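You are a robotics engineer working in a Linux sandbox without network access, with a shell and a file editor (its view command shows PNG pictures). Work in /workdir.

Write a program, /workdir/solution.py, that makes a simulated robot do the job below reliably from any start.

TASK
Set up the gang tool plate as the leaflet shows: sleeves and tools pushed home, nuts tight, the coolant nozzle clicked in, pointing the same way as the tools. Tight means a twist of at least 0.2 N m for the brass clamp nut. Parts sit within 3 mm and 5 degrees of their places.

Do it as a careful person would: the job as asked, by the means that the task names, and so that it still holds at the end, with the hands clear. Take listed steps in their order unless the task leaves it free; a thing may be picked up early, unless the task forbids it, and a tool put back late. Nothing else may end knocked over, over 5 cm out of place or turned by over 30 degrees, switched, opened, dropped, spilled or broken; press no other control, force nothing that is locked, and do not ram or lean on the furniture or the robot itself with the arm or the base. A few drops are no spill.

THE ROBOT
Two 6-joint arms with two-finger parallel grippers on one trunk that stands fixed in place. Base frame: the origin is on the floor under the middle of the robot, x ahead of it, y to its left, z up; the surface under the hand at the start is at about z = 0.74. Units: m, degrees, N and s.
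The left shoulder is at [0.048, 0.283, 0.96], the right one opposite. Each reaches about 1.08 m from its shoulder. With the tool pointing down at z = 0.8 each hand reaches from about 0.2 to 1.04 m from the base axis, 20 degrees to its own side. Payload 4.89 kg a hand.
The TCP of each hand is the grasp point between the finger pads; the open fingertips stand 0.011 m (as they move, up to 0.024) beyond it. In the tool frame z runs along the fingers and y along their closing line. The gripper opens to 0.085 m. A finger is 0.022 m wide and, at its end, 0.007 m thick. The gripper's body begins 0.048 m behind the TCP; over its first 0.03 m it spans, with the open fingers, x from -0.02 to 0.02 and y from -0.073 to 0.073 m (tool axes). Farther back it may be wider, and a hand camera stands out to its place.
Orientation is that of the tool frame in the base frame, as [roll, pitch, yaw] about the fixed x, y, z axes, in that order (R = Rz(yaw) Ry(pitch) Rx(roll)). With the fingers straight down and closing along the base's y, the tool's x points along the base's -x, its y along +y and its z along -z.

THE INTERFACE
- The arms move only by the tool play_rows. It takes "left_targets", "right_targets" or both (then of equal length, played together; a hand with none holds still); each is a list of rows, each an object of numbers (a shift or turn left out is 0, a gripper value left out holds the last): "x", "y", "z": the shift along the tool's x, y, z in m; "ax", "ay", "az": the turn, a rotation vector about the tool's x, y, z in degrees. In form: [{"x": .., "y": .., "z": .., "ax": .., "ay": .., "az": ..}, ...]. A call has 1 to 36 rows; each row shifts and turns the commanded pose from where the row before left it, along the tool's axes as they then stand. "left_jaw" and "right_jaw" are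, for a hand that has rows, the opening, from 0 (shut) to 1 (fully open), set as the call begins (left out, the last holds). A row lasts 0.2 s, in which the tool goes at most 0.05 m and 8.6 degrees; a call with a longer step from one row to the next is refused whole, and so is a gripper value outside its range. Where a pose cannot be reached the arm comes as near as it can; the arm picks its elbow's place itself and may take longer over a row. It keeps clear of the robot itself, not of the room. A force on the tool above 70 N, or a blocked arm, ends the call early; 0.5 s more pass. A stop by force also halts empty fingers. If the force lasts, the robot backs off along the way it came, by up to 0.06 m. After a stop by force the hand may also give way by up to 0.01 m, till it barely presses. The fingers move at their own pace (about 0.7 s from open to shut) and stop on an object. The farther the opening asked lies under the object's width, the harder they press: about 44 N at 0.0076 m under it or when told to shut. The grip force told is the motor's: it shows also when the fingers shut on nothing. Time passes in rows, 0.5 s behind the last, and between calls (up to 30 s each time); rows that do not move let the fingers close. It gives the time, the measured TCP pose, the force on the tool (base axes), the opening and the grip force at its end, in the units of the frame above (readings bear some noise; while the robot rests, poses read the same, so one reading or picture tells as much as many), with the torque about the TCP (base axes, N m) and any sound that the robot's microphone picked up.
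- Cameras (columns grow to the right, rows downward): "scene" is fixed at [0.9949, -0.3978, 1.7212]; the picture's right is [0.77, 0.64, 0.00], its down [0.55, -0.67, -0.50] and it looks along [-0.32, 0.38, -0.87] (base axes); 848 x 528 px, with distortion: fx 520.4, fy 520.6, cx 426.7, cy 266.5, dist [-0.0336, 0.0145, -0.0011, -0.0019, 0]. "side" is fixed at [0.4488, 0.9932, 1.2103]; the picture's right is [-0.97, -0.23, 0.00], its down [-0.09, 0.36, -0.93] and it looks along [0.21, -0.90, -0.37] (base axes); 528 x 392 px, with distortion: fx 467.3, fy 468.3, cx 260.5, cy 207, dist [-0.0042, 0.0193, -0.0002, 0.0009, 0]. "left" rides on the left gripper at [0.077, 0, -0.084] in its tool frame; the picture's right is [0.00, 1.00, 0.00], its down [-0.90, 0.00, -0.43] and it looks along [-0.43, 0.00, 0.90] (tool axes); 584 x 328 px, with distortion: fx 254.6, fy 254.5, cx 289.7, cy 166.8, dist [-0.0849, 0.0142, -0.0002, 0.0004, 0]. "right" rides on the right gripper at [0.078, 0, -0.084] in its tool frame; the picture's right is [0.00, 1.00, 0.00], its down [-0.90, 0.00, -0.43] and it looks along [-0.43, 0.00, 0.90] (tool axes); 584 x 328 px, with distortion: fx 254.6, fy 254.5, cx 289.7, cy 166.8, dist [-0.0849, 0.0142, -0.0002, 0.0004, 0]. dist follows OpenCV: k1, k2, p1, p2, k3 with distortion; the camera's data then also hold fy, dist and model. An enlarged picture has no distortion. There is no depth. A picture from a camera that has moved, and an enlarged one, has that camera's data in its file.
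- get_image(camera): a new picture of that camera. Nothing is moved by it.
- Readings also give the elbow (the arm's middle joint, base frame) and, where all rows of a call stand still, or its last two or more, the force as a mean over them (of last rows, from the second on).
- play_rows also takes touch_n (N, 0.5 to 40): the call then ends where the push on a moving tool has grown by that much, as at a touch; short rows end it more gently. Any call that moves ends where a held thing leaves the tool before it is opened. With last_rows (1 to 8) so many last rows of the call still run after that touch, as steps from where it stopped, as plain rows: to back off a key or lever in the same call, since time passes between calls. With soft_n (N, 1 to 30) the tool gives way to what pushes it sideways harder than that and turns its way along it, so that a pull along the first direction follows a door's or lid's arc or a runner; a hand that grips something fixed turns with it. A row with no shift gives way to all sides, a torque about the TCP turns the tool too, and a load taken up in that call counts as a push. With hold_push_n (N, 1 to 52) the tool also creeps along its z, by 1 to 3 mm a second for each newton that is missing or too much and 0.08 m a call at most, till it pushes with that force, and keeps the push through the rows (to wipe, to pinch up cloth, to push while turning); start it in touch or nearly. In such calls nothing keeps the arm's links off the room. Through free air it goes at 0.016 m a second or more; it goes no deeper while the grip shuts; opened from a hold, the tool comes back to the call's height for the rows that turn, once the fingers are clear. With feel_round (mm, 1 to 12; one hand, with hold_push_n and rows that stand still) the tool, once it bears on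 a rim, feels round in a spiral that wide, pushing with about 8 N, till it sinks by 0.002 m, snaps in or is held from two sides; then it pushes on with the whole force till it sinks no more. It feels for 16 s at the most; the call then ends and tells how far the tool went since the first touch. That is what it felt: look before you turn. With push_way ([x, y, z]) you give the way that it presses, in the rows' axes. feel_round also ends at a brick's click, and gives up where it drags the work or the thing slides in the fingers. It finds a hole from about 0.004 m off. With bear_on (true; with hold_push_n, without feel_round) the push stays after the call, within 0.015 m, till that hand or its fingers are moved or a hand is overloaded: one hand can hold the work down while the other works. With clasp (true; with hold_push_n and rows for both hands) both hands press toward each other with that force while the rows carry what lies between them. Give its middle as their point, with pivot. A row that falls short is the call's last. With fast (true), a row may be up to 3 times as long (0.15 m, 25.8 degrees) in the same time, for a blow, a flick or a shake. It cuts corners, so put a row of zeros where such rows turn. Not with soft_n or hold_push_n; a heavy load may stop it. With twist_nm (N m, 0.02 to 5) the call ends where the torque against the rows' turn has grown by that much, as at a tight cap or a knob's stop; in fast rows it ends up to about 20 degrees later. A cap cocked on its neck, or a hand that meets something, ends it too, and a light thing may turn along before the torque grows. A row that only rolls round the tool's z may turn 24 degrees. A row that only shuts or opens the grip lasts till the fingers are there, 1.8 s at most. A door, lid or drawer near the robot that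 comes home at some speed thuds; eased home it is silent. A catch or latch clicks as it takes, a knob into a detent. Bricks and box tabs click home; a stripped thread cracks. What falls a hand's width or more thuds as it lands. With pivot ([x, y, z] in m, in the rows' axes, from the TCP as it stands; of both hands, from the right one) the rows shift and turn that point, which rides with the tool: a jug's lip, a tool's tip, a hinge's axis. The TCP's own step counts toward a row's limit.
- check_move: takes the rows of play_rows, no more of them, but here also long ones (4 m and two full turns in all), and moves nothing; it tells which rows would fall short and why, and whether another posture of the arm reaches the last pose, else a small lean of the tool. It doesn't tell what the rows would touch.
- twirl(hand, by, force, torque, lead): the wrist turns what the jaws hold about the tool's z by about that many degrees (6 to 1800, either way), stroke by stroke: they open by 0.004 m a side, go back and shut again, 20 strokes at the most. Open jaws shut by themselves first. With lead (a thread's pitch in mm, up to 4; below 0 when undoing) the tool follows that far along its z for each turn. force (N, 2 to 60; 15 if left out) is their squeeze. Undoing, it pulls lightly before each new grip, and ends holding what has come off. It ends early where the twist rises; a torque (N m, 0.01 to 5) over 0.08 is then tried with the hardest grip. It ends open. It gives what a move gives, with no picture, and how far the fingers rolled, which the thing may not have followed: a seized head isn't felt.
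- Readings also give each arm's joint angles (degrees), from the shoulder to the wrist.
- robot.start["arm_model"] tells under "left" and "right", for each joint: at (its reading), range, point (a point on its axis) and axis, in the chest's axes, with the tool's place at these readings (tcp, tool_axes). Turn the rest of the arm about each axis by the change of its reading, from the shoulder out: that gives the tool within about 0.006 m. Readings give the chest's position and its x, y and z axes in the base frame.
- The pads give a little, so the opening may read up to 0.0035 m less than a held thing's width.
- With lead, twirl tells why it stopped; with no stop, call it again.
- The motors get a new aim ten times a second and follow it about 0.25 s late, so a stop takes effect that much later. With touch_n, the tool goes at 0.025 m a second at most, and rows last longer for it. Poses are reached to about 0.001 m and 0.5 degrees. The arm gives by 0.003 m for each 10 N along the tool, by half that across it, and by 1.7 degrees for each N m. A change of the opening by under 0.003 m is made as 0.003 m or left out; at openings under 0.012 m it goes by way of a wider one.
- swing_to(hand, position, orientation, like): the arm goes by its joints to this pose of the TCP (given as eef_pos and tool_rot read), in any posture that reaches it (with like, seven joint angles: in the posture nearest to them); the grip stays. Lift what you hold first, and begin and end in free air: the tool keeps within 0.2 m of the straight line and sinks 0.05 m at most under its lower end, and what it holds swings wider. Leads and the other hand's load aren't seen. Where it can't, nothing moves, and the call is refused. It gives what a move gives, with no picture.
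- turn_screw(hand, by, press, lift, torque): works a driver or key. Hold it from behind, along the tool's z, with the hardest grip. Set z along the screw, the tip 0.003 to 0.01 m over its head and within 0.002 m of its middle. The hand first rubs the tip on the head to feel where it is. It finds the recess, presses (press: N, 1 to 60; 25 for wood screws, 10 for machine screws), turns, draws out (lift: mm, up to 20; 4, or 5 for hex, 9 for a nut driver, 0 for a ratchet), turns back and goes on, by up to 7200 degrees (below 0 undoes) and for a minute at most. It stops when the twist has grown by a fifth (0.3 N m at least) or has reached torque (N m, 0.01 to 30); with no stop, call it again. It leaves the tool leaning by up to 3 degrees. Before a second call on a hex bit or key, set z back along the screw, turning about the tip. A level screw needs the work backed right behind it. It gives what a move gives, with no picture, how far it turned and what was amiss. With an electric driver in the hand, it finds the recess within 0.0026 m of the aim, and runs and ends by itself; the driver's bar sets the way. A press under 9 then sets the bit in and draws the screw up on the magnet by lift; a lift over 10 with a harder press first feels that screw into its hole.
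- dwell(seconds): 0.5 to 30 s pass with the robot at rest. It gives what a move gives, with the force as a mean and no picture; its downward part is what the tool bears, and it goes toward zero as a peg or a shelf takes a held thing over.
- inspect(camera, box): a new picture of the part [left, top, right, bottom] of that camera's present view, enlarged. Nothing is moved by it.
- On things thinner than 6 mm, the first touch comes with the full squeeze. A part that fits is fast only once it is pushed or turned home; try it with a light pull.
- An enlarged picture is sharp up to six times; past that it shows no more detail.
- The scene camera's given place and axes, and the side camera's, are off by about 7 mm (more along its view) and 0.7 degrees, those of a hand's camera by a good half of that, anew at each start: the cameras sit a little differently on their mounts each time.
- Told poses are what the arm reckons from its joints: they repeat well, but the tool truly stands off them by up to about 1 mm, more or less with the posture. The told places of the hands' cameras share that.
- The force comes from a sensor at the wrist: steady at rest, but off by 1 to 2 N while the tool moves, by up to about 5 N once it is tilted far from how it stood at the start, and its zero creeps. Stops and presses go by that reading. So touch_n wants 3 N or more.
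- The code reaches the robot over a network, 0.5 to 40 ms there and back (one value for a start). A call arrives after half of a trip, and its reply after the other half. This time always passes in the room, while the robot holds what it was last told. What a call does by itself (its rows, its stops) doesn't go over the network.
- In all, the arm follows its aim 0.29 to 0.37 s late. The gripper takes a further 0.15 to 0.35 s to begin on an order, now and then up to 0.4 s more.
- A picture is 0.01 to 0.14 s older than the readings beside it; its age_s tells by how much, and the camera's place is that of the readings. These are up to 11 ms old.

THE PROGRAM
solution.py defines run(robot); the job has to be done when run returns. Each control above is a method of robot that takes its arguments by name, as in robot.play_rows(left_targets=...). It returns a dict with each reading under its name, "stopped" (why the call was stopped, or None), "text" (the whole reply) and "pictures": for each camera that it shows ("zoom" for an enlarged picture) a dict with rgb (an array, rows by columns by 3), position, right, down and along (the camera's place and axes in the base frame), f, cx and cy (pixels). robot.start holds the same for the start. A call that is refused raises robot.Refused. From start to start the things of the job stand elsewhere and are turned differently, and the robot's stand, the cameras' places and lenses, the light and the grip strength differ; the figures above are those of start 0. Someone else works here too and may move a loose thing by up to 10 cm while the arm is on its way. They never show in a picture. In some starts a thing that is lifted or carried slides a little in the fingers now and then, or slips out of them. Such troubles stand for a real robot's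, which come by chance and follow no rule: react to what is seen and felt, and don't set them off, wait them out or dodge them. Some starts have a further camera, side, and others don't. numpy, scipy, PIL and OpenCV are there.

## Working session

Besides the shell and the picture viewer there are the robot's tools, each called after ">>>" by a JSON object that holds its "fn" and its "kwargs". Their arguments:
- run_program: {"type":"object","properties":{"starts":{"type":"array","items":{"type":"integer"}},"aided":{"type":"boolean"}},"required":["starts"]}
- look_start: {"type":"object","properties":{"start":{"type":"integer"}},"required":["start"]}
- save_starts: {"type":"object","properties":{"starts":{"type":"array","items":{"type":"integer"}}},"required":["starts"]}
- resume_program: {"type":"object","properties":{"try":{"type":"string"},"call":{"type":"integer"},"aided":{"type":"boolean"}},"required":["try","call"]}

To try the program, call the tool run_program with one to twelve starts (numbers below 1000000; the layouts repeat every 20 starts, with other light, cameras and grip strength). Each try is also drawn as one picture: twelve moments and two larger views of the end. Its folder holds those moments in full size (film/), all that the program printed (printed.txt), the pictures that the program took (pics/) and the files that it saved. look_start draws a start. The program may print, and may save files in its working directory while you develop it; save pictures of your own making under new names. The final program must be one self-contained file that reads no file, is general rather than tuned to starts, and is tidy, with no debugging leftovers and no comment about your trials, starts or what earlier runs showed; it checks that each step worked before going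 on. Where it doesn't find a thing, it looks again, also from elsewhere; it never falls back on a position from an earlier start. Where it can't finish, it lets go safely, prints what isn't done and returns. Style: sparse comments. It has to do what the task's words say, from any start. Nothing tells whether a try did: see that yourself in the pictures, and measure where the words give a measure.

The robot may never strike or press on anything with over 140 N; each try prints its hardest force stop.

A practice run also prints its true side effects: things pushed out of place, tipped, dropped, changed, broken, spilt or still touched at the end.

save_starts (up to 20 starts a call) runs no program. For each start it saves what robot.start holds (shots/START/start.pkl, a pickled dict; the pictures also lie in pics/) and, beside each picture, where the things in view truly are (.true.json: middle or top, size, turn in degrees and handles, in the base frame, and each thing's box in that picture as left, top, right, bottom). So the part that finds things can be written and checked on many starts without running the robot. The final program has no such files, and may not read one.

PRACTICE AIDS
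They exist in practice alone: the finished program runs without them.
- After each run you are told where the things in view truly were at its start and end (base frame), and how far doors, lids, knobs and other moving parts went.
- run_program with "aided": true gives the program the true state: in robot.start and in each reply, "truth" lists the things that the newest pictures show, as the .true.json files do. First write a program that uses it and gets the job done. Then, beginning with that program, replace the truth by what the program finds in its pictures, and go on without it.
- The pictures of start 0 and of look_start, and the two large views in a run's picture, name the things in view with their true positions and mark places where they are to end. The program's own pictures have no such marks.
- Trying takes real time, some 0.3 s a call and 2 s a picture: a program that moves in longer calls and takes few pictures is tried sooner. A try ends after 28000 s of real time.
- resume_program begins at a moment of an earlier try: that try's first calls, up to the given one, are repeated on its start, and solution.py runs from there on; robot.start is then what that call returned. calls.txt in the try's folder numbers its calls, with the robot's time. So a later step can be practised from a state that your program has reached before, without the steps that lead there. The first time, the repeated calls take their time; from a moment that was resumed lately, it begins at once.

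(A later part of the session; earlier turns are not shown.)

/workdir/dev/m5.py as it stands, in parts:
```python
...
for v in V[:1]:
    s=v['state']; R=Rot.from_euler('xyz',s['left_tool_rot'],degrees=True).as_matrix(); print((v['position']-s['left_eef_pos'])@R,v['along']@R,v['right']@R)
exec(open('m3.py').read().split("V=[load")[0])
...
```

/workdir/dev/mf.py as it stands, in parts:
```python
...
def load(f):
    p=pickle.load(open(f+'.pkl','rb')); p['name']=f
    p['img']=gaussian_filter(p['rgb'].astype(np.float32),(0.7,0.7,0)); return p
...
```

View /workdir/v/a.png

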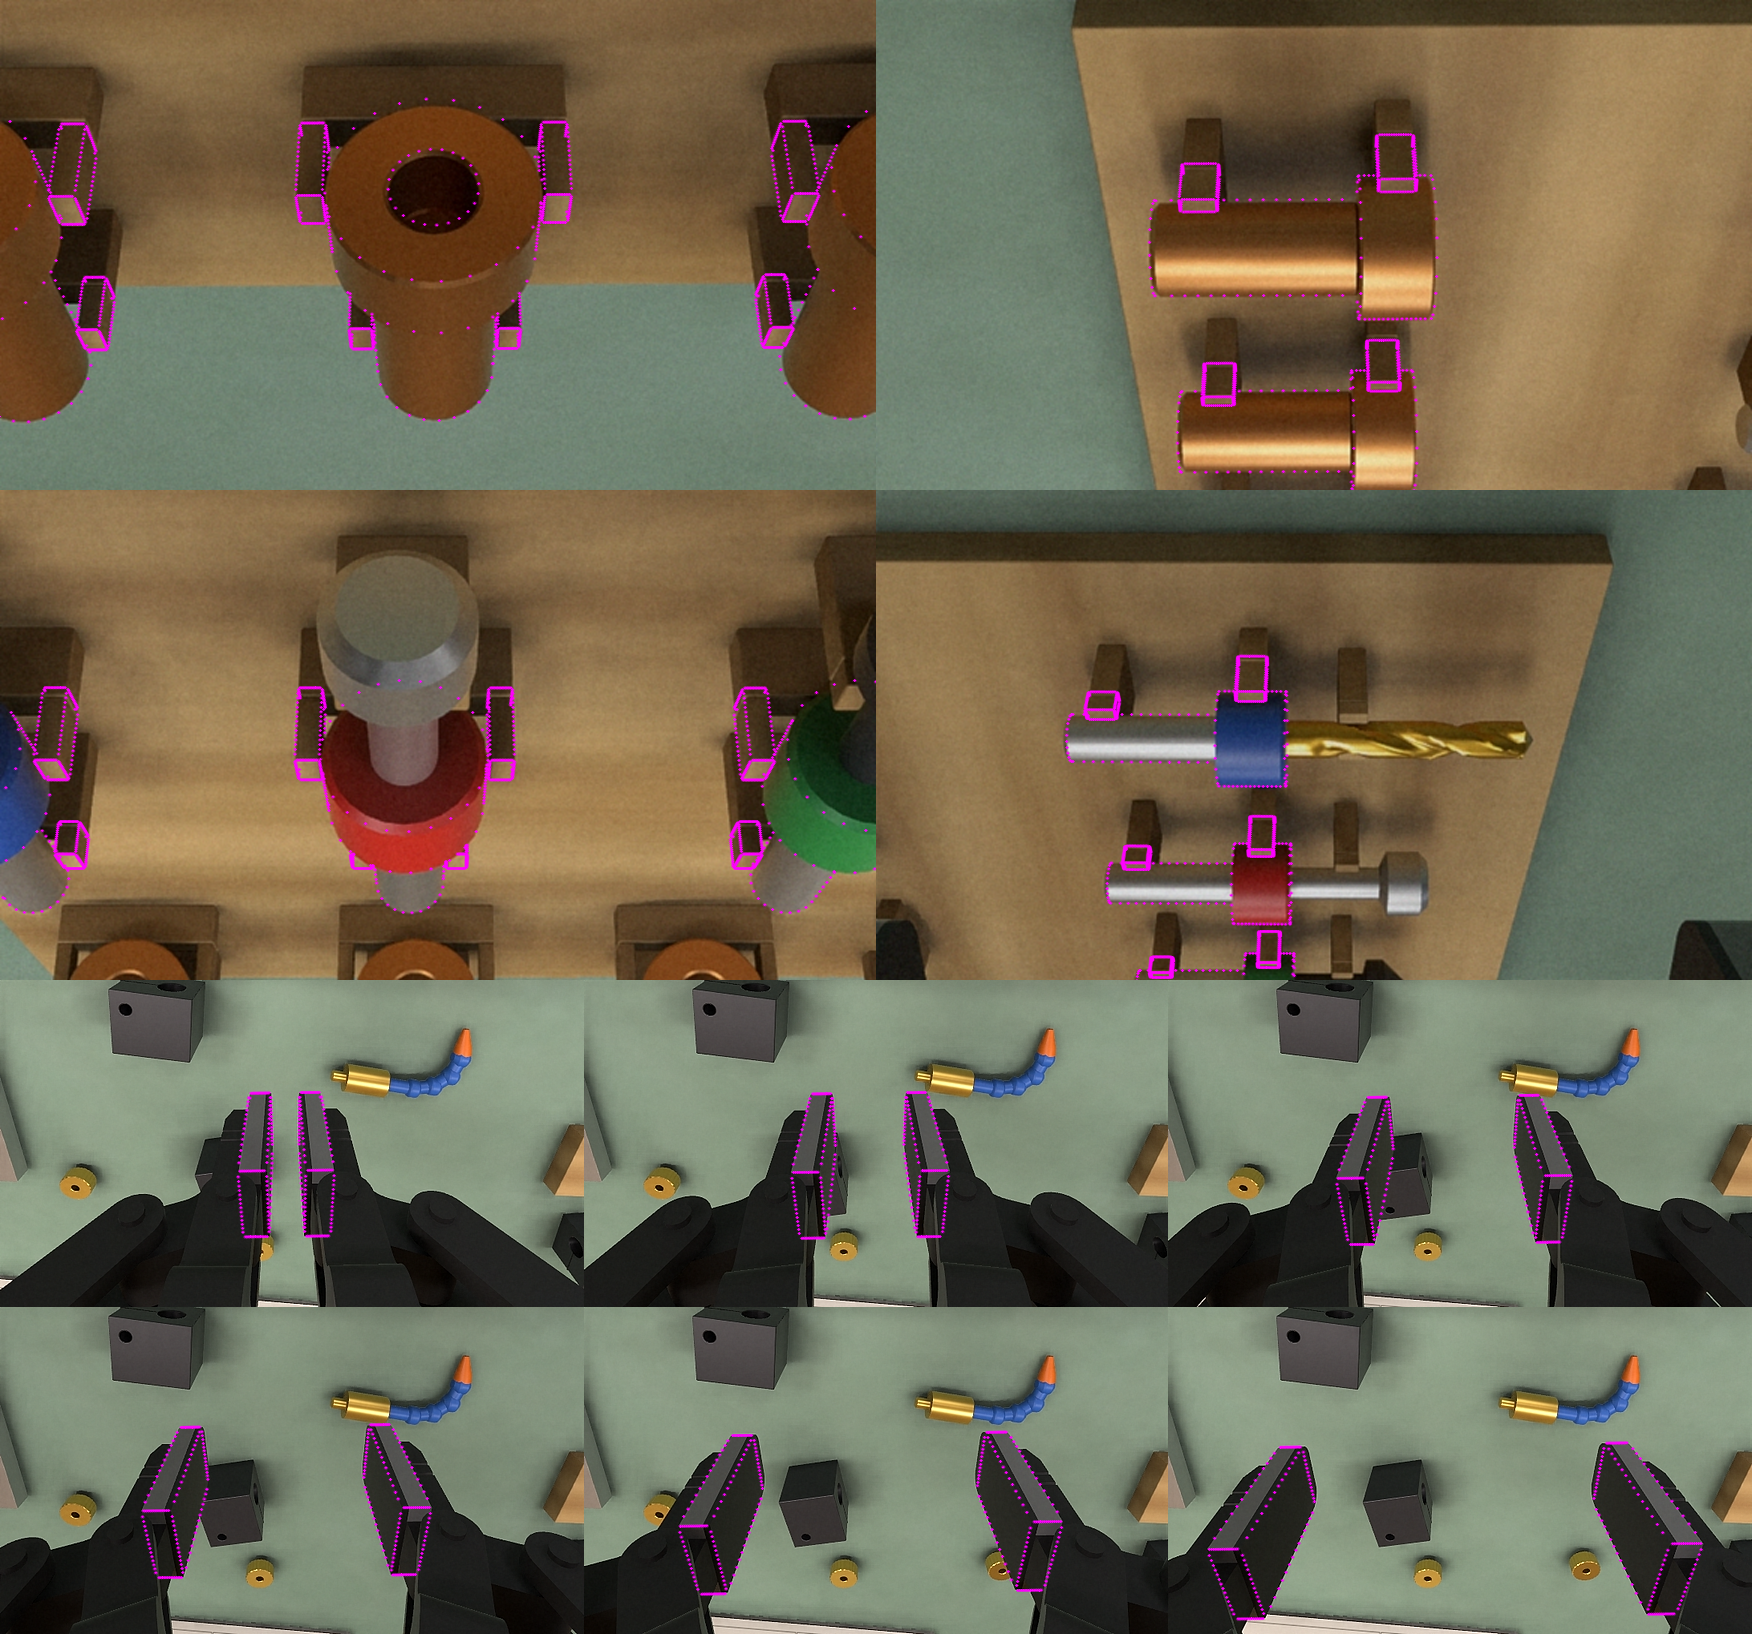

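```bash
mkdir -p /workdir/src; cd /workdir/src; cat > a_geom.py <<'E'
"""Sets up the gang tool plate: holders, sleeves, tools, nuts, coolant nozzle."""
import itertools

import cv2
import numpy as np
from scipy.spatial.transform import Rotation

MM = 1e-3
TABLE = 0.74
X, Y, Z = np.eye(3)


class Trouble(Exception):
    """A step did not work out."""


# ---------------------------------------------------------------- poses

def unit(v):
    return np.asarray(v, float) / (np.linalg.norm(v) + 1e-12)


def turn(axis, degrees):
    return Rotation.from_rotvec(unit(axis) * np.radians(degrees)).as_matrix()


def pose(p=(0, 0, 0), R=None):
    T = np.eye(4)
    T[:3, 3] = p
    if R is not None:
        T[:3, :3] = R
    return T


def inv(T):
    return pose(-T[:3, :3].T @ T[:3, 3], T[:3, :3].T)


def apply(T, P):
    return np.asarray(P, float) @ T[:3, :3].T + T[:3, 3]


def shifted(T, d):
    return pose(T[:3, 3] + d, T[:3, :3])


def flat(x, y, yaw, z=TABLE):
    return pose((x, y, z), turn(Z, yaw))


def heading(v):
    return np.degrees(np.arctan2(v[1], v[0]))


def level(yaw):
    return np.array([np.cos(np.radians(yaw)), np.sin(np.radians(yaw)), 0.0])


def wrap(degrees):
    return (degrees + 180) % 360 - 180


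def rotvec(R):
    return np.degrees(Rotation.from_matrix(R).as_rotvec())


def angle(a, b):
    return np.degrees(np.arccos(np.clip(unit(a) @ unit(b), -1, 1)))


def swing(a, b):
    """The least rotation that takes direction a to b."""
    axis = np.cross(a, b)
    if np.linalg.norm(axis) < 1e-9:
        axis = np.cross(a, (0.3, 0.5, 0.8))
    return turn(axis, angle(a, b))


def down(yaw, lean=0.0):
    """Fingers down, camera side towards yaw; lean tips the fingers towards that side."""
    return turn(Z, yaw) @ np.diag([1.0, -1.0, -1.0]) @ turn(Y, lean)


def apart(A, B):
    return np.linalg.norm(A[:2, 3] - B[:2, 3])


# ---------------------------------------------------------------- shapes (given in mm, kept in m)

class Shape:
    """Boxes and cylinders with the edges that a camera can see of them."""

    def __init__(self):
        self.edges = np.zeros((0, 13))      # point, tangent, two face normals, rounding
        self.sides = []                     # cylinder walls, outlined anew for each view
        self.solids = []                    # (frame, half sizes, is round)

    def edge(self, P, T, n1, n2, rounding):
        columns = [np.broadcast_to(v, np.shape(P)) for v in (np.asarray(P) * MM, T, n1, n2)]
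        self.edges = np.vstack([self.edges, np.hstack(columns + [np.full((len(P), 1), rounding * MM)])])
        return self

    def line(self, a, b, n1, n2, rounding=0.0, step=2.0):
        a, b = np.array(a, float), np.array(b, float)
        n = max(2, int(np.linalg.norm(b - a) / step))
        return self.edge(a + np.outer((np.arange(n) + 0.5) / n, b - a), unit(b - a), n1, n2, rounding)

    def rim(self, centre, normal, diameter, rounding=0.0, hole=False):
        R = swing(Z, normal)
        t = np.linspace(0, 2 * np.pi, int(np.clip(2 * diameter, 12, 48)), endpoint=False)
        out = np.outer(np.cos(t), R[:, 0]) + np.outer(np.sin(t), R[:, 1])
        return self.edge(centre + out * diameter / 2, np.cross(R[:, 2], out), -out if hole else out,
                         R[:, 2], rounding)

    def box(self, centre, size, rounding=None, step=2.0):
        c, h, E = np.array(centre, float), np.array(size, float) / 2, np.eye(3)
        self.solids.append((pose(c * MM), h * MM, False))
        if rounding is not None:
            for i, a, b in itertools.product(range(3), (-1, 1), (-1, 1)):
                n1, n2 = a * E[(i + 1) % 3], b * E[(i + 2) % 3]
                mid, half = c + h * (n1 + n2), E[i] * (h[i] - 1.5)
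                self.line(mid - half, mid + half, n1, n2, rounding, step)
        return self

    def rod(self, a, b, diameter, rims=(None, None), end_diameter=None, outline=True):
        a, b = np.array(a, float), np.array(b, float)
        d2, length = end_diameter or diameter, np.linalg.norm(b - a)
        r = (diameter + d2) / 4
        self.solids.append((pose((a + b) / 2 * MM, swing(Z, b - a)), np.array([r, r, length / 2]) * MM, True))
        if outline:
            self.sides.append((a * MM, b * MM, diameter / 2 * MM, d2 / 2 * MM))
        for centre, normal, d, rounding in ((a, a - b, diameter, rims[0]), (b, b - a, d2, rims[1])):
            if rounding is not None:
                self.rim(centre, unit(normal), d, rounding)
        return self

    def add(self, other, T, edges=True):
        self.solids += [(T @ F, h, is_round) for F, h, is_round in other.solids]
        if edges:
            E = other.edges.copy()
            E[:, :12] = (E[:, :12].reshape(-1, 3) @ T[:3, :3].T).reshape(-1, 12)
            E[:, :3] += T[:3, 3]
            self.edges = np.vstack([self.edges, E])
            self.sides += [(apply(T, a), apply(T, b), r1, r2) for a, b, r1, r2 in other.sides]
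        return self

    def hides(self, eye, P, grow=0.0):
        hidden = np.zeros(len(P), bool)
        for F, half, is_round in self.solids:
            o, d = (eye - F[:3, 3]) @ F[:3, :3], (P - eye) @ F[:3, :3] + 1e-12
            h = half + grow
            t1, t2 = (-h - o) / d, (h - o) / d
            near, far = np.minimum(t1, t2).max(1), np.maximum(t1, t2).min(1)
            if is_round:
                a, b = (d[:, :2] ** 2).sum(1), d[:, :2] @ o[:2]
                root = np.sqrt(np.maximum(b * b - a * (o[:2] @ o[:2] - h[0] ** 2), 0))
                near, far = np.maximum(near, (-b - root) / a), np.minimum(far, (-b + root) / a)
            hidden |= (near < far) & (near < 1) & (far > 0)
        return hidden

    def visible(self, eye):
        """Edge points seen from eye, their tangents, and which of them lie on the outline."""
        P, T, n1, n2, rounding = np.split(self.edges, [3, 6, 9, 12], axis=1)
        d1, d2 = ((eye - P) * n1).sum(1, keepdims=True), ((eye - P) * n2).sum(1, keepdims=True)
        crease = (d1 > 0) & (d2 > 0)
        m = np.where(crease, n1 + n2, abs(d2) * n1 + abs(d1) * n2)
        P = P + rounding * (m / (np.linalg.norm(m, axis=1, keepdims=True) + 1e-12) - n1 - n2)
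        front = ((d1 > 0) | (d2 > 0))[:, 0]
        P, T, outline = [P[front]], [T[front]], [~crease[front, 0]]
        for a, b, r1, r2 in self.sides:
            axis, length = unit(b - a), np.linalg.norm(b - a)
            w = eye - a - axis * ((eye - a) @ axis)
            k = r1 / (np.linalg.norm(w) + 1e-9)
            if k < 0.7:
                n = max(3, int(length / 0.0013))
                s = np.linspace(0.0015 / length, 1 - 0.0015 / length, n)[:, None]
                for side in (-1, 1):
                    out = unit(w) * k + side * np.cross(axis, unit(w)) * np.sqrt(1 - k * k)
                    run = b - a + out * (r2 - r1)
                    P.append(a + out * r1 + s * run)
                    T.append(np.tile(unit(run), (n, 1)))
                    outline.append(np.ones(n, bool))
        P, T, outline = np.vstack(P), np.vstack(T), np.concatenate(outline)
        seen = ~self.hides(eye, P, -0.0006)
        return P[seen], T[seen], outline[seen]

    def distance(self, P):
        best = np.full(len(P), 1.0)
        for F, half, is_round in self.solids:
            q = abs((P - F[:3, 3]) @ F[:3, :3])
            if is_round:
                q = np.stack([np.hypot(q[:, 0], q[:, 1]) - half[0], q[:, 2] - half[2]], 1)
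            else:
                q = q - half
            best = np.minimum(best, np.linalg.norm(np.maximum(q, 0), axis=1) + np.minimum(q.max(1), 0))
        return best

    def points(self, step=0.007):
        """Points all over the surface."""
        cloud = []
        for F, half, is_round in self.solids:
            axes = [np.linspace(-1, 1, int(np.ceil(2 * h / step)) + 1) for h in half]
            G = np.stack(np.meshgrid(*axes), -1).reshape(-1, 3)
            G = G[abs(G).max(1) > 0.999]
            if is_round:
                G[:, :2] *= (abs(G[:, :2]).max(1) / (np.linalg.norm(G[:, :2], axis=1) + 1e-9))[:, None]
            cloud.append(apply(F, G * half))
        return np.vstack(cloud)


# Plate: x runs from T1 to the nozzle's port, the tools point along -y.
STUDS = [(-103 + 66 * i, -9) for i in range(4)]
PORT = (135, 12, 14)
PLATE = Shape().box((0, 0, 7), (310, 70, 14), 0.7, step=3).rim(PORT, Z, 8.4, 0.4, hole=True)
for _x, _y in STUDS:
    PLATE.rod((_x, _y, 14), (_x, _y, 69), 5.8).rim((_x, _y, 70), Z, 3.9).rod((_x, 11, 14), (_x, 11, 23), 5.8)

STUD_HOLE = (14, -9)
BORE = (-7, -20, 22)
HOLDER = Shape().box((0, 0, 20), (46, 40, 40), 0.8)
HOLDER.rim((*STUD_HOLE, 40), Z, 7.0, 0.5, hole=True).rim((*STUD_HOLE, 0), -Z, 7.0, 0.5, hole=True)
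HOLDER.rim((14, 11, 0), -Z, 7.0, 0.5, hole=True)
HOLDER.rim(BORE, -Y, 16.2, 0.5, hole=True).rim((-7, 20, 22), Y, 16.2, 0.5, hole=True)

# Sleeves and tools: the origin is at the shoulder, z is the way that they are pushed in.
SLEEVE = Shape().rod((0, 0, -12), (0, 0, 0), 24, (1.0, 1.0)).rod((0, 0, 0), (0, 0, 34), 15.8, (None, 1.2))
SLEEVE.rim((0, 0, -12), -Z, 10.0, 0.4, hole=True)


def tool_shape(*working_end):
    shape = Shape().rod((0, 0, -14), (0, 0, 0), 20, (1.0, 1.0)).rod((0, 0, 0), (0, 0, 30), 9.9, (None, 1.2))
    for start, end, d1, d2 in working_end:
        shape.rod((0, 0, -start), (0, 0, -end), d1, end_diameter=d2)
    return shape


TOOLS = {
    "red": tool_shape((14, 38, 8, 8), (38, 49, 15, 15)),
    "yellow": tool_shape((14, 36, 8, 8), (36, 42, 8, 3), (42, 47, 3, 3)),
    "blue": tool_shape((14, 66, 8, 8)),
    "green": tool_shape((14, 36, 8, 8), (36, 41, 15, 15), (41, 49, 15, 2)),
}
LEAFLET_ORDER = ("red", "yellow", "blue", "green")

NUT = Shape().rod((0, 0, 5), (0, 0, 16), 24.8, (0.6, 1.0)).rod((0, 0, 0), (0, 0, 5), 14, (0.6, None))
NUT.rim((0, 0, 16), Z, 6.4, 0.8, hole=True).rim((0, 0, 0), -Z, 6.4, 0.8, hole=True)

# Nozzle: the origin is under the brass body, z is up the body, the jet points along x.
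NOZZLE = Shape().rod((0, 0, 0), (0, 0, 30), 20, (0.6, 1.5)).rod((0, 0, 0), (0, 0, -9), 7.9, (None, 1.2))
NOZZLE.rod((0, 0, 30), (0, 0, 46), 9.6).rod((34, 0, 77.2), (49.2, 0, 74.6), 12.2, (None, 0.3), 4)
for _a, _b in (((0, 46), (3.5, 65)), ((3.5, 65), (13.5, 76)), ((13.5, 76), (34, 78))):
    NOZZLE.rod((_a[0], 0, _a[1]), (_b[0], 0, _b[1]), 13, outline=False)

SHAPES = {"plate": PLATE, "holder": HOLDER, "sleeve": SLEEVE, "nut": NUT, "nozzle": NOZZLE, **TOOLS}


def seat(kind, station=0):
    """Where a part ends up, in the plate's frame."""
    if kind == "nozzle":
        return pose(np.array(PORT) * MM, turn(Z, -90))
    x, y = STUDS[station]
    if kind == "nut":
        return pose(np.array([x, y, 54]) * MM)
    holder = pose(np.array([x - STUD_HOLE[0], y - STUD_HOLE[1], 14]) * MM)
    if kind == "holder":
        return holder
    sleeve = holder @ pose(np.array(BORE) * MM, turn(X, -90))
    return sleeve if kind == "sleeve" else sleeve @ pose((0, 0, -0.012))


# ---------------------------------------------------------------- the hand's shape

OPEN = 0.085


def fingertip(width):
    """How far the fingertips stand beyond the TCP at this opening."""
    return 0.011 + np.sqrt(0.0575 ** 2 - (width / 2 - 0.0055) ** 2) - 0.044


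def finger_shape(width):
    w, tip = width / MM / 2, fingertip(width) / MM
    shape = Shape()
    for s in (-1, 1):
        shape.box((0, s * (w + 3.5), tip - 19), (22, 7, 38))
        shape.box((0, s * (w + 10), tip - 23), (16, 7, 34))
        shape.box((0, s * (w + 17), tip - 49), (28, 34, 22))
    return shape


def hand_shape(width):
    shape = finger_shape(width).box((0, 0, -66), (40, 146, 36)).box((-45, 0, -106), (26, 40, 50))
    return shape.rod((0, 0, -78), (0, 0, -200), 86).box((80, 0, -102), (44, 34, 44))


def pad_shape(width):
    """The finger pads' edges, for finding the camera's place on the hand."""
    w, tip = width / MM / 2, fingertip(width) / MM + PAD_TIP
    shape = Shape()
    for s in (-1, 1):
        y0, y1 = s * w, s * (w + PAD_THICK)
        shape.line((-11, y0, tip - 6), (-11, y0, tip - 34), -X, -s * Y, step=1)
        shape.line((-6, y0, tip), (6, y0, tip), Z, -s * Y, step=1)
        shape.line((11, y1, tip - 8), (11, y1, tip - 34), X, s * Y, step=1)
        shape.line((11, y0 + s, tip), (11, y1 - s, tip), X, Z, PAD_ROUND, step=0.5)
        shape.line((11, y0 + s, tip - PAD_LONG), (11, y1 - s, tip - PAD_LONG), X, -Z, step=0.5)
    return shape


PAD_TIP, PAD_THICK, PAD_ROUND, PAD_LONG = -1.0, 6.6, 5.0, 37.5
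E
cat > b_vision.py <<'E'


# ---------------------------------------------------------------- pictures and edge fitting

class View:
    """A picture without distortion, with its camera's pose and the hand that is in front of it."""

    def __init__(self, picture, correction=None, tool=None, width=OPEN):
        rgb = np.ascontiguousarray(picture["rgb"])
        self.f, self.centre = float(picture["f"]), np.array([picture["cx"], picture["cy"]], float)
        if "dist" in picture:
            K = np.array([[self.f, 0, self.centre[0]], [0, self.f, self.centre[1]], [0, 0, 1]])
            lens = K.copy()
            lens[1, 1] = picture.get("fy", self.f)
            maps = cv2.initUndistortRectifyMap(lens, np.array(picture["dist"], float), None, K,
                                               rgb.shape[1::-1], cv2.CV_32FC1)
            rgb = cv2.remap(rgb, *maps, cv2.INTER_CUBIC, borderMode=cv2.BORDER_REPLICATE)
        self.rgb, self.size = rgb, np.array(rgb.shape[1::-1])
        self.smooth = cv2.GaussianBlur(rgb.astype(np.float32), (0, 0), 0.8)
        u, _, vt = np.linalg.svd(np.stack([picture[k] for k in ("right", "down", "along")], 1))
        self.told = pose(picture["position"], u @ vt)
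        self.T = self.told if correction is None else self.told @ correction
        self.tool, self.width = tool, width
        self.screen = Shape() if tool is None else Shape().add(finger_shape(width), tool)

    @property
    def eye(self):
        return self.T[:3, 3]

    def project(self, P):
        C = (np.atleast_2d(P) - self.eye) @ self.T[:3, :3]
        return self.f * C[:, :2] / np.maximum(C[:, 2:], 1e-3) + self.centre

    def on_level(self, uv, z):
        uv = np.atleast_2d(uv)
        d = np.c_[(uv - self.centre) / self.f, np.ones(len(uv))] @ self.T[:3, :3].T
        return self.eye + d * ((z - self.eye[2]) / np.minimum(d[:, 2:], -1e-3))

    def inside(self, uv, margin=3):
        return ((uv >= margin) & (uv <= self.size - 1 - margin)).all(-1)

    def sample(self, uv, image=None):
        uv = np.asarray(uv, np.float32)
        grid = uv.reshape(len(uv), -1, 2)
        values = cv2.remap(self.smooth if image is None else image, grid, None, cv2.INTER_LINEAR,
                           borderMode=cv2.BORDER_REPLICATE)
        return values.reshape(uv.shape[:-1] + values.shape[2:])

    def outline(self, shape, T, screen=None, own_hand=True):
        """The shape's visible edge points: in the room, in the picture, their normals and weights."""
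        P, tangent, outer = shape.visible(apply(inv(T), self.eye))
        P, tangent = apply(T, P), tangent @ T[:3, :3].T
        uv = self.project(P)
        keep = self.inside(uv)
        if own_hand:
            keep &= ~self.screen.hides(self.eye, P, 0.0004)
        if screen is not None:
            keep &= ~screen.hides(self.eye, P, -0.0003)
        P, uv = P[keep], uv[keep]
        t = self.project(P + 1e-4 * tangent[keep]) - uv
        length = np.linalg.norm(t, axis=1) + 1e-9
        face_on = np.minimum(1, length * np.linalg.norm(P - self.eye, axis=1) / (1e-4 * self.f))
        return P, uv, np.c_[-t[:, 1], t[:, 0]] / length[:, None], np.where(outer[keep], 1.0, 0.5) * face_on

    def steps(self, uv, normal, offsets):
        """How sharply the colour changes across each edge point, at these offsets from it."""
        along = np.c_[normal[:, 1], -normal[:, 0]]
        at = uv[:, None] + offsets[None, :, None] * normal[:, None]
        change = sum(self.sample(at + k * along[:, None] + 0.7 * normal[:, None])
                     - self.sample(at + k * along[:, None] - 0.7 * normal[:, None]) for k in (-1.5, 0, 1.5))
        return np.linalg.norm(change, axis=-1) / 3

    def match(self, uv, normal, reach):
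        """The offset from each point to the likeliest edge, and how clear that edge is (0 to 1)."""
        offsets = np.arange(-np.ceil(reach) - 0.5, np.ceil(reach) + 0.6, 0.5)
        g = self.steps(uv, normal, offsets)
        peak = (g[:, 1:-1] >= g[:, 2:]) & (g[:, 1:-1] > g[:, :-2])
        merit = peak * np.minimum(g[:, 1:-1], 40) * np.exp(-(offsets[1:-1] / reach) ** 2)
        i, k = np.arange(len(g)), merit.argmax(1) + 1
        a, b, c = g[i, k - 1], g[i, k], g[i, k + 1]
        offset = offsets[k] + np.clip(0.25 * (a - c) / np.minimum(a - 2 * b + c, -1e-6), -0.3, 0.3)
        return offset, np.clip((b - 3) / 8, 0, 1) * peak.any(1)

    def slopes(self, P, normal):
        """How the picture of each point moves along its normal as the point moves in the room."""
        C = (P - self.eye) @ self.T[:3, :3]
        g = np.c_[normal, -(normal * C[:, :2]).sum(1) / C[:, 2]] * (self.f / C[:, 2:])
        return g @ self.T[:3, :3].T


def edge_terms(view, shape, T, reach, screen=None, own_hand=True):
    """Points, slopes, offsets and weights of the shape's edges in one view; reach is in metres."""
    P, uv, normal, weight = view.outline(shape, T, screen, own_hand)
    if len(P) < 3:
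        return np.zeros((0, 3)), np.zeros((0, 3)), np.zeros(0), np.zeros(0), 0.0, 0.0
    scale = view.f / np.linalg.norm(P - view.eye, axis=1).mean()
    pixels = max(2.0, reach * scale)
    offset, clear = view.match(uv, normal, pixels)
    agree = (weight * clear * (abs(offset) < max(1.0, 0.0003 * scale))).sum()
    return (P, view.slopes(P, normal), offset, weight * clear / (1 + (offset / (0.3 * pixels)) ** 2) ** 2,
            agree, weight.sum())


def nudged(T, step):
    return pose(T[:3, 3] + step[:3], Rotation.from_rotvec(step[3:]).as_matrix() @ T[:3, :3])


def difference(A, B):
    return np.r_[A[:3, 3] - B[:3, 3], Rotation.from_matrix(A[:3, :3] @ B[:3, :3].T).as_rotvec()]


def stiffness(slack, frame=None):
    """The weight of a prior, from its slack: mm along and degrees about the frame's axes."""
    R = np.kron(np.eye(2), np.eye(3) if frame is None else frame)
    return R @ np.diag(np.r_[np.array(slack[:3]) * MM, np.radians(slack[3:])] ** -2.0) @ R.T


def fit(views, shape, T, slack, frame=None, reach=0.003, screen=None, prior=None):
    """Moves a shape onto the edges in the views; gives its pose and the share of edges that agree."""
    prior, K = T if prior is None else prior, stiffness(slack, frame)
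    agree = total = 0.0
    for r in np.r_[np.geomspace(reach, 0.0005, 6), 0.0005, 0.0005]:
        H, b, agree, total = K.copy(), K @ difference(prior, T), 0.0, 0.0
        for view in views:
            P, g, offset, weight, a, n = edge_terms(view, shape, T, r, screen)
            J = np.c_[g, np.cross(P - T[:3, 3], g)]
            H += J.T @ (J * weight[:, None])
            b += J.T @ (offset * weight)
            agree, total = agree + a, total + n
        T = nudged(T, np.linalg.solve(H, b))
    return T, agree / max(total, 15)


def slide(view, shape, T, radius, screen=None):
    """The level shift of a shape, within radius, that lays it best on the picture's edges."""
    P, uv, normal, weight = view.outline(shape, T, screen)
    if len(P) < 8:
        return T, 0.0
    keep = slice(None, None, len(P) // 120 + 1)
    P, uv, normal, weight = P[keep], uv[keep], normal[keep], weight[keep]
    step = max(0.0006, radius / 12)
    blur = cv2.GaussianBlur(view.smooth, (0, 0), max(0.5, 0.6 * step * view.f / np.linalg.norm(P[0] - view.eye)))
    ticks = np.arange(-radius, radius + 1e-9, step)
    shifts = np.array([(x, y, 0) for x in ticks for y in ticks])
    at = view.project((P[None] + shifts[:, None]).reshape(-1, 3)).reshape(len(shifts), -1, 2)
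    span = max(1.0, 0.7 * step * view.f / np.linalg.norm(P[0] - view.eye))
    g = np.linalg.norm(view.sample(at + span * normal, blur) - view.sample(at - span * normal, blur), axis=-1)
    merit = np.sqrt(np.minimum(g, 60)) @ weight / weight.sum()
    return shifted(T, shifts[merit.argmax()]), merit.max()


def calibrate(views, shape, T, pad_views, correction):
    """The camera's true place on the hand, from views of one resting thing and of the finger pads."""
    K = np.zeros((12, 12))
    K[:6, :6], K[6:, 6:] = stiffness((4, 4, 4, 0.5, 0.5, 0.5)), stiffness((50, 50, 2, 0.1, 0.1, 20))
    rest, agree, total = flat(T[0, 3], T[1, 3], heading(T[:3, 0])), 0.0, 1.0
    for r in np.r_[np.geomspace(0.005, 0.0005, 9), 0.0005, 0.0005]:
        H, b = K.copy(), K @ np.r_[difference(np.eye(4), correction), difference(rest, T)]
        agree = total = 0.0
        for view in views + pad_views:
            view.T = view.told @ correction
            pads = view in pad_views
            seen = (pad_shape(view.width), view.tool) if pads else (shape, T)
            P, g, offset, weight, a, n = edge_terms(view, *seen, r, own_hand=not pads)
            R = view.told[:3, :3]
            J = np.c_[-g @ R, -np.cross(P - view.eye, g) @ R, np.c_[g, np.cross(P - T[:3, 3], g)] * (not pads)]
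            H += J.T @ (J * weight[:, None])
            b += J.T @ (offset * weight)
            agree, total = agree + a, total + n
        step = np.linalg.solve(H, b)
        correction, T = nudged(correction, step[:6]), nudged(T, step[6:])
    return correction, T, agree / max(total, 15)
E
cat > c_arm.py <<'E'


# ---------------------------------------------------------------- arms

def posture(side, T):
    """The arm's heading, wrist roll, stretch (m short of straight) and wrist points; None if out of reach."""
    base = np.array([0.06, 0.42 * side, 0.96])
    wrist = T[:3, 3] - 0.242 * T[:3, 2]
    d = wrist - base
    radius = np.hypot(d[0], d[1])
    if radius < 0.28:
        return None
    way = heading(d) + side * np.degrees(np.arcsin(0.134 / radius))
    across = level(way + 90)
    link = np.cross(T[:3, 2], across)
    if np.linalg.norm(link) < 0.45:
        return None
    link = unit(link)
    inner = wrist - 0.1 * link
    housing = inner + 0.134 * side * across
    spare = 0.817 - np.linalg.norm(housing - base)
    roll = np.degrees(np.arctan2(np.cross(-link, T[:3, 0]) @ -T[:3, 2], -link @ T[:3, 0]))
    if spare < 0.003 or abs(roll) > 171:
        return None
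    return way, roll, spare, np.array([wrist, inner, housing])


class Arm:
    def __init__(self, rig, name):
        self.rig, self.name, self.side = rig, name, 1 if name == "left" else -1
        self.aim = self.pose
        self.correction = np.eye(4)
        picture = rig.robot.start["pictures"][name]
        self.lens = View(picture)
        self.mount = inv(self.pose) @ self.lens.told

    def reading(self, key):
        return self.rig.last[f"{self.name}_{key}"]

    @property
    def pose(self):
        R = Rotation.from_euler("xyz", self.reading("tool_rot"), degrees=True).as_matrix()
        return pose(self.reading("eef_pos"), R)

    @property
    def width(self):
        return float(np.clip(self.reading("grip_width"), 0, 0.086))

    @property
    def force(self):
        return np.array(self.reading("force"), float)

    def reaches(self, T):
        return posture(self.side, T) is not None

    def route(self, A, B, speed=0.04, spin=8.0):
        """Poses from A to B, turning the way that the wrist allows."""
        ends = posture(self.side, A), posture(self.side, B)
        yaw = rotvec(B[:3, :3] @ A[:3, :3].T)[2]
        if None not in ends:
            yaw = ends[1][0] + ends[1][1] - ends[0][0] - ends[0][1]
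        rest = rotvec(A[:3, :3].T @ turn(Z, -yaw) @ B[:3, :3])
        whole = np.linalg.norm(A[:3, :3].T @ Z * yaw + rest)
        if np.linalg.norm(rest) > 5:
            whole = abs(yaw) + np.linalg.norm(rest)
        n = int(max(1, np.ceil(np.linalg.norm(B[:3, 3] - A[:3, 3]) / speed), np.ceil(whole / spin)))
        return [pose(A[:3, 3] + t * (B[:3, 3] - A[:3, 3]),
                     turn(Z, t * yaw) @ A[:3, :3] @ turn(rest, t * np.linalg.norm(rest)))
                for t in np.arange(1, n + 1) / n]

    def play(self, poses, jaw=None, **options):
        """Plays the poses as rows; gives the reason if the call was stopped."""
        if jaw is not None:
            options[f"{self.name}_jaw"] = float(np.clip(jaw / OPEN, 0, 1))
        for first in range(0, len(poses), 36):
            rows = []
            for T in poses[first:first + 36]:
                step = inv(self.aim) @ T
                rows.append(dict(zip(("x", "y", "z", "ax", "ay", "az"),
                                     np.round(np.r_[step[:3, 3], rotvec(step[:3, :3])], 6).tolist())))
                self.aim = T
            stopped = self.rig.call("play_rows", **{f"{self.name}_targets": rows}, **options)["stopped"]
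            if stopped or "hold_push_n" in options or "soft_n" in options:
                self.resync()
            if stopped:
                return stopped
        return None

    def resync(self):
        now = self.pose
        if np.linalg.norm(rotvec(now[:3, :3].T @ self.aim[:3, :3])) < 0.6:
            now[:3, :3] = self.aim[:3, :3]
        self.aim = now

    def move(self, *stations, speed=0.04, spin=8.0, hold=0, **options):
        poses = [self.aim]
        for T in stations:
            poses += self.route(poses[-1], T, speed, spin)
        return self.play(poses[1:] + poses[-1:] * hold, **options)

    def shift(self, d, **options):
        return self.move(shifted(self.aim, d), **options)

    def grip(self, width):
        self.play([self.aim], jaw=width)

    def settle(self, point, target, approach, tolerance=0.00025):
        """Brings a point of the tool's frame onto target; small errors need a run-up along approach."""
        for _ in range(3):
            error = target - apply(self.pose, point)
            if np.linalg.norm(error - approach * (error @ approach)) < tolerance and abs(error @ approach) < 0.001:
                return
            goal = shifted(self.aim, error)
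            if self.play([shifted(goal, -0.004 * approach), shifted(goal, -0.002 * approach), goal]):
                raise Trouble("the hand was stopped while lining up")

    def view(self, around=None):
        """A picture from the hand's camera, enlarged to the given points if there are any."""
        if around is None:
            picture = self.rig.robot.get_image(camera=self.name)["pictures"][self.name]
        else:
            self.lens.T = self.pose @ self.mount
            uv, size = self.lens.project(around), self.lens.size
            r2 = np.minimum((((uv - self.lens.centre) / self.lens.f) ** 2).sum(1, keepdims=True), 2.0)
            uv = np.clip(self.lens.centre + (uv - self.lens.centre) * (1 - 0.075 * r2), 0, size)
            share = np.clip(((np.ptp(uv, axis=0) + 24) / size).max(), 0.2, 1.0)
            corner = np.clip((uv.min(0) + uv.max(0) - share * size) / 2, 0, size * (1 - share))
            box = np.round(np.r_[corner, corner + share * size]).astype(int).tolist()
            picture = self.rig.robot.inspect(camera=self.name, box=box)["pictures"]["zoom"]
        view = View(picture, self.correction, self.pose, self.width)
        return view


class Rig:
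    def __init__(self, robot):
        self.robot, self.last = robot, robot.start
        self.left, self.right = Arm(self, "left"), Arm(self, "right")
        self.arms = [self.left, self.right]

    def call(self, control, **arguments):
        try:
            self.last = getattr(self.robot, control)(**arguments)
        except self.robot.Refused as refusal:
            for arm in self.arms:
                arm.resync()
            raise Trouble(f"{control} was refused: {refusal}") from None
        return self.last
E
cd /workdir; cat > dev/dbg.py <<'E'
import pickle, os
DBG={'n':0}
def save_view(view,tag='v'):
    DBG['n']+=1; name='%s%03d_%s'%(DBG.get('dir',''),DBG['n'],tag)
    pickle.dump({k:v for k,v in view.__dict__.items() if k not in('smooth','screen')},open(name+'.pkl','wb'))
    return name
def load_view(name):
    v=View.__new__(View); v.__dict__.update(pickle.load(open(name,'rb')))
    v.smooth=cv2.GaussianBlur(v.rgb.astype(np.float32),(0,0),0.8)
    v.screen=Shape() if v.tool is None else Shape().add(finger_shape(v.width),v.tool)
    return v
def overlay(view,items,name=None,k=1,screen=None,own_hand=True):
    im=cv2.resize(view.rgb[...,::-1],None,fx=k,fy=k,interpolation=cv2.INTER_CUBIC).copy()
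    for shape,T in items:
        for u,v in view.outline(shape,T,screen,own_hand)[1]:
            cv2.circle(im,(int(((u+.5)*k-.5)*16),int(((v+.5)*k-.5)*16)),10,(255,0,255),-1,cv2.LINE_AA,4)
    if name: cv2.imwrite(name,im)
    return im
def show(arm,tag=''):
    L=arm.rig.last; h=arm.name
    print(tag,L['t'],L[h+'_eef_pos'],L[h+'_tool_rot'],'F',L[h+'_force'],'T',L[h+'_wrist_torque'],'w',L[h+'_grip_width'],L[h+'_gripper_force'],L['stopped'],
          [l for l in L['text'].split('\n') if not l.startswith(('left','right','chest','t:'))])
def fmt(T): return str(np.round(T[:3,3]*1e3,2))+str(np.round(Rotation.from_matrix(T[:3,:3]).as_euler('xyz',degrees=True),2))
np.set_printoptions(suppress=True,linewidth=160)
E
cat > dev/base.py <<'E'
import glob
for _f in sorted(glob.glob('/workdir/src/[a-y]_*.py')): exec(compile(open(_f).read(),_f,'exec'))
exec(open('/workdir/dev/dbg.py').read())
E
cat > solution.py <<'E'
exec(open('/workdir/dev/base.py').read())
def run(robot):
    rig=Rig(robot)
    t=[t for t in robot.start['truth'] if 'plate' in t['name']][0]
    P=flat(*t['centre'][:2],t['yaw']); print('truth',fmt(P))
    pickle.dump(robot.start['truth'],open('truth.pkl','wb'))
    for arm in rig.arms: arm.move(pose((0.45,0.55*arm.side,1.05),down(180)))
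    for arm in rig.arms:
        s=arm.side
        for p in [(0.5,0.4*s,1.1),(0.75,0.4*s,1.12),(0.7,0.1*s,1.15)]:
            arm.move(pose(p,down(180,-20))); save_view(arm.view(),arm.name+'_survey')
        arm.move(pose((0.5,0.15*s,0.95),down(180)))
        for w in (0.085,0.045):
            arm.grip(w); save_view(arm.view(apply(arm.pose,pad_shape(w).edges[:,:3])),arm.name+'_pad')
        arm.grip(OPEN)
        c=P[:3,3]
        for yaw,lean,h,back in [(180,0,0.28,0),(180,0,0.13,0),(180+60,-10,0.16,0),(180-60,10,0.16,0),(180,20,0.16,0)]:
            R=down(yaw,lean); T=pose(c+[0,0,0.02]-R[:,2]*h,R)
            T=shifted(T,[min(0,0.72-T[0,3]),0,0])
            print(arm.name,posture(s,T) and posture(s,T)[:3]); 
            if not arm.reaches(T): continue
            arm.move(T); print(arm.reading('joint angles'),difference(arm.pose,T).round(4))
            save_view(arm.view(apply(P,PLATE.points(0.05))),arm.name+'_plate')
        arm.move(pose((0.45,0.55*arm.side,1.05),down(180)))
E
```

```text
(no output)
```

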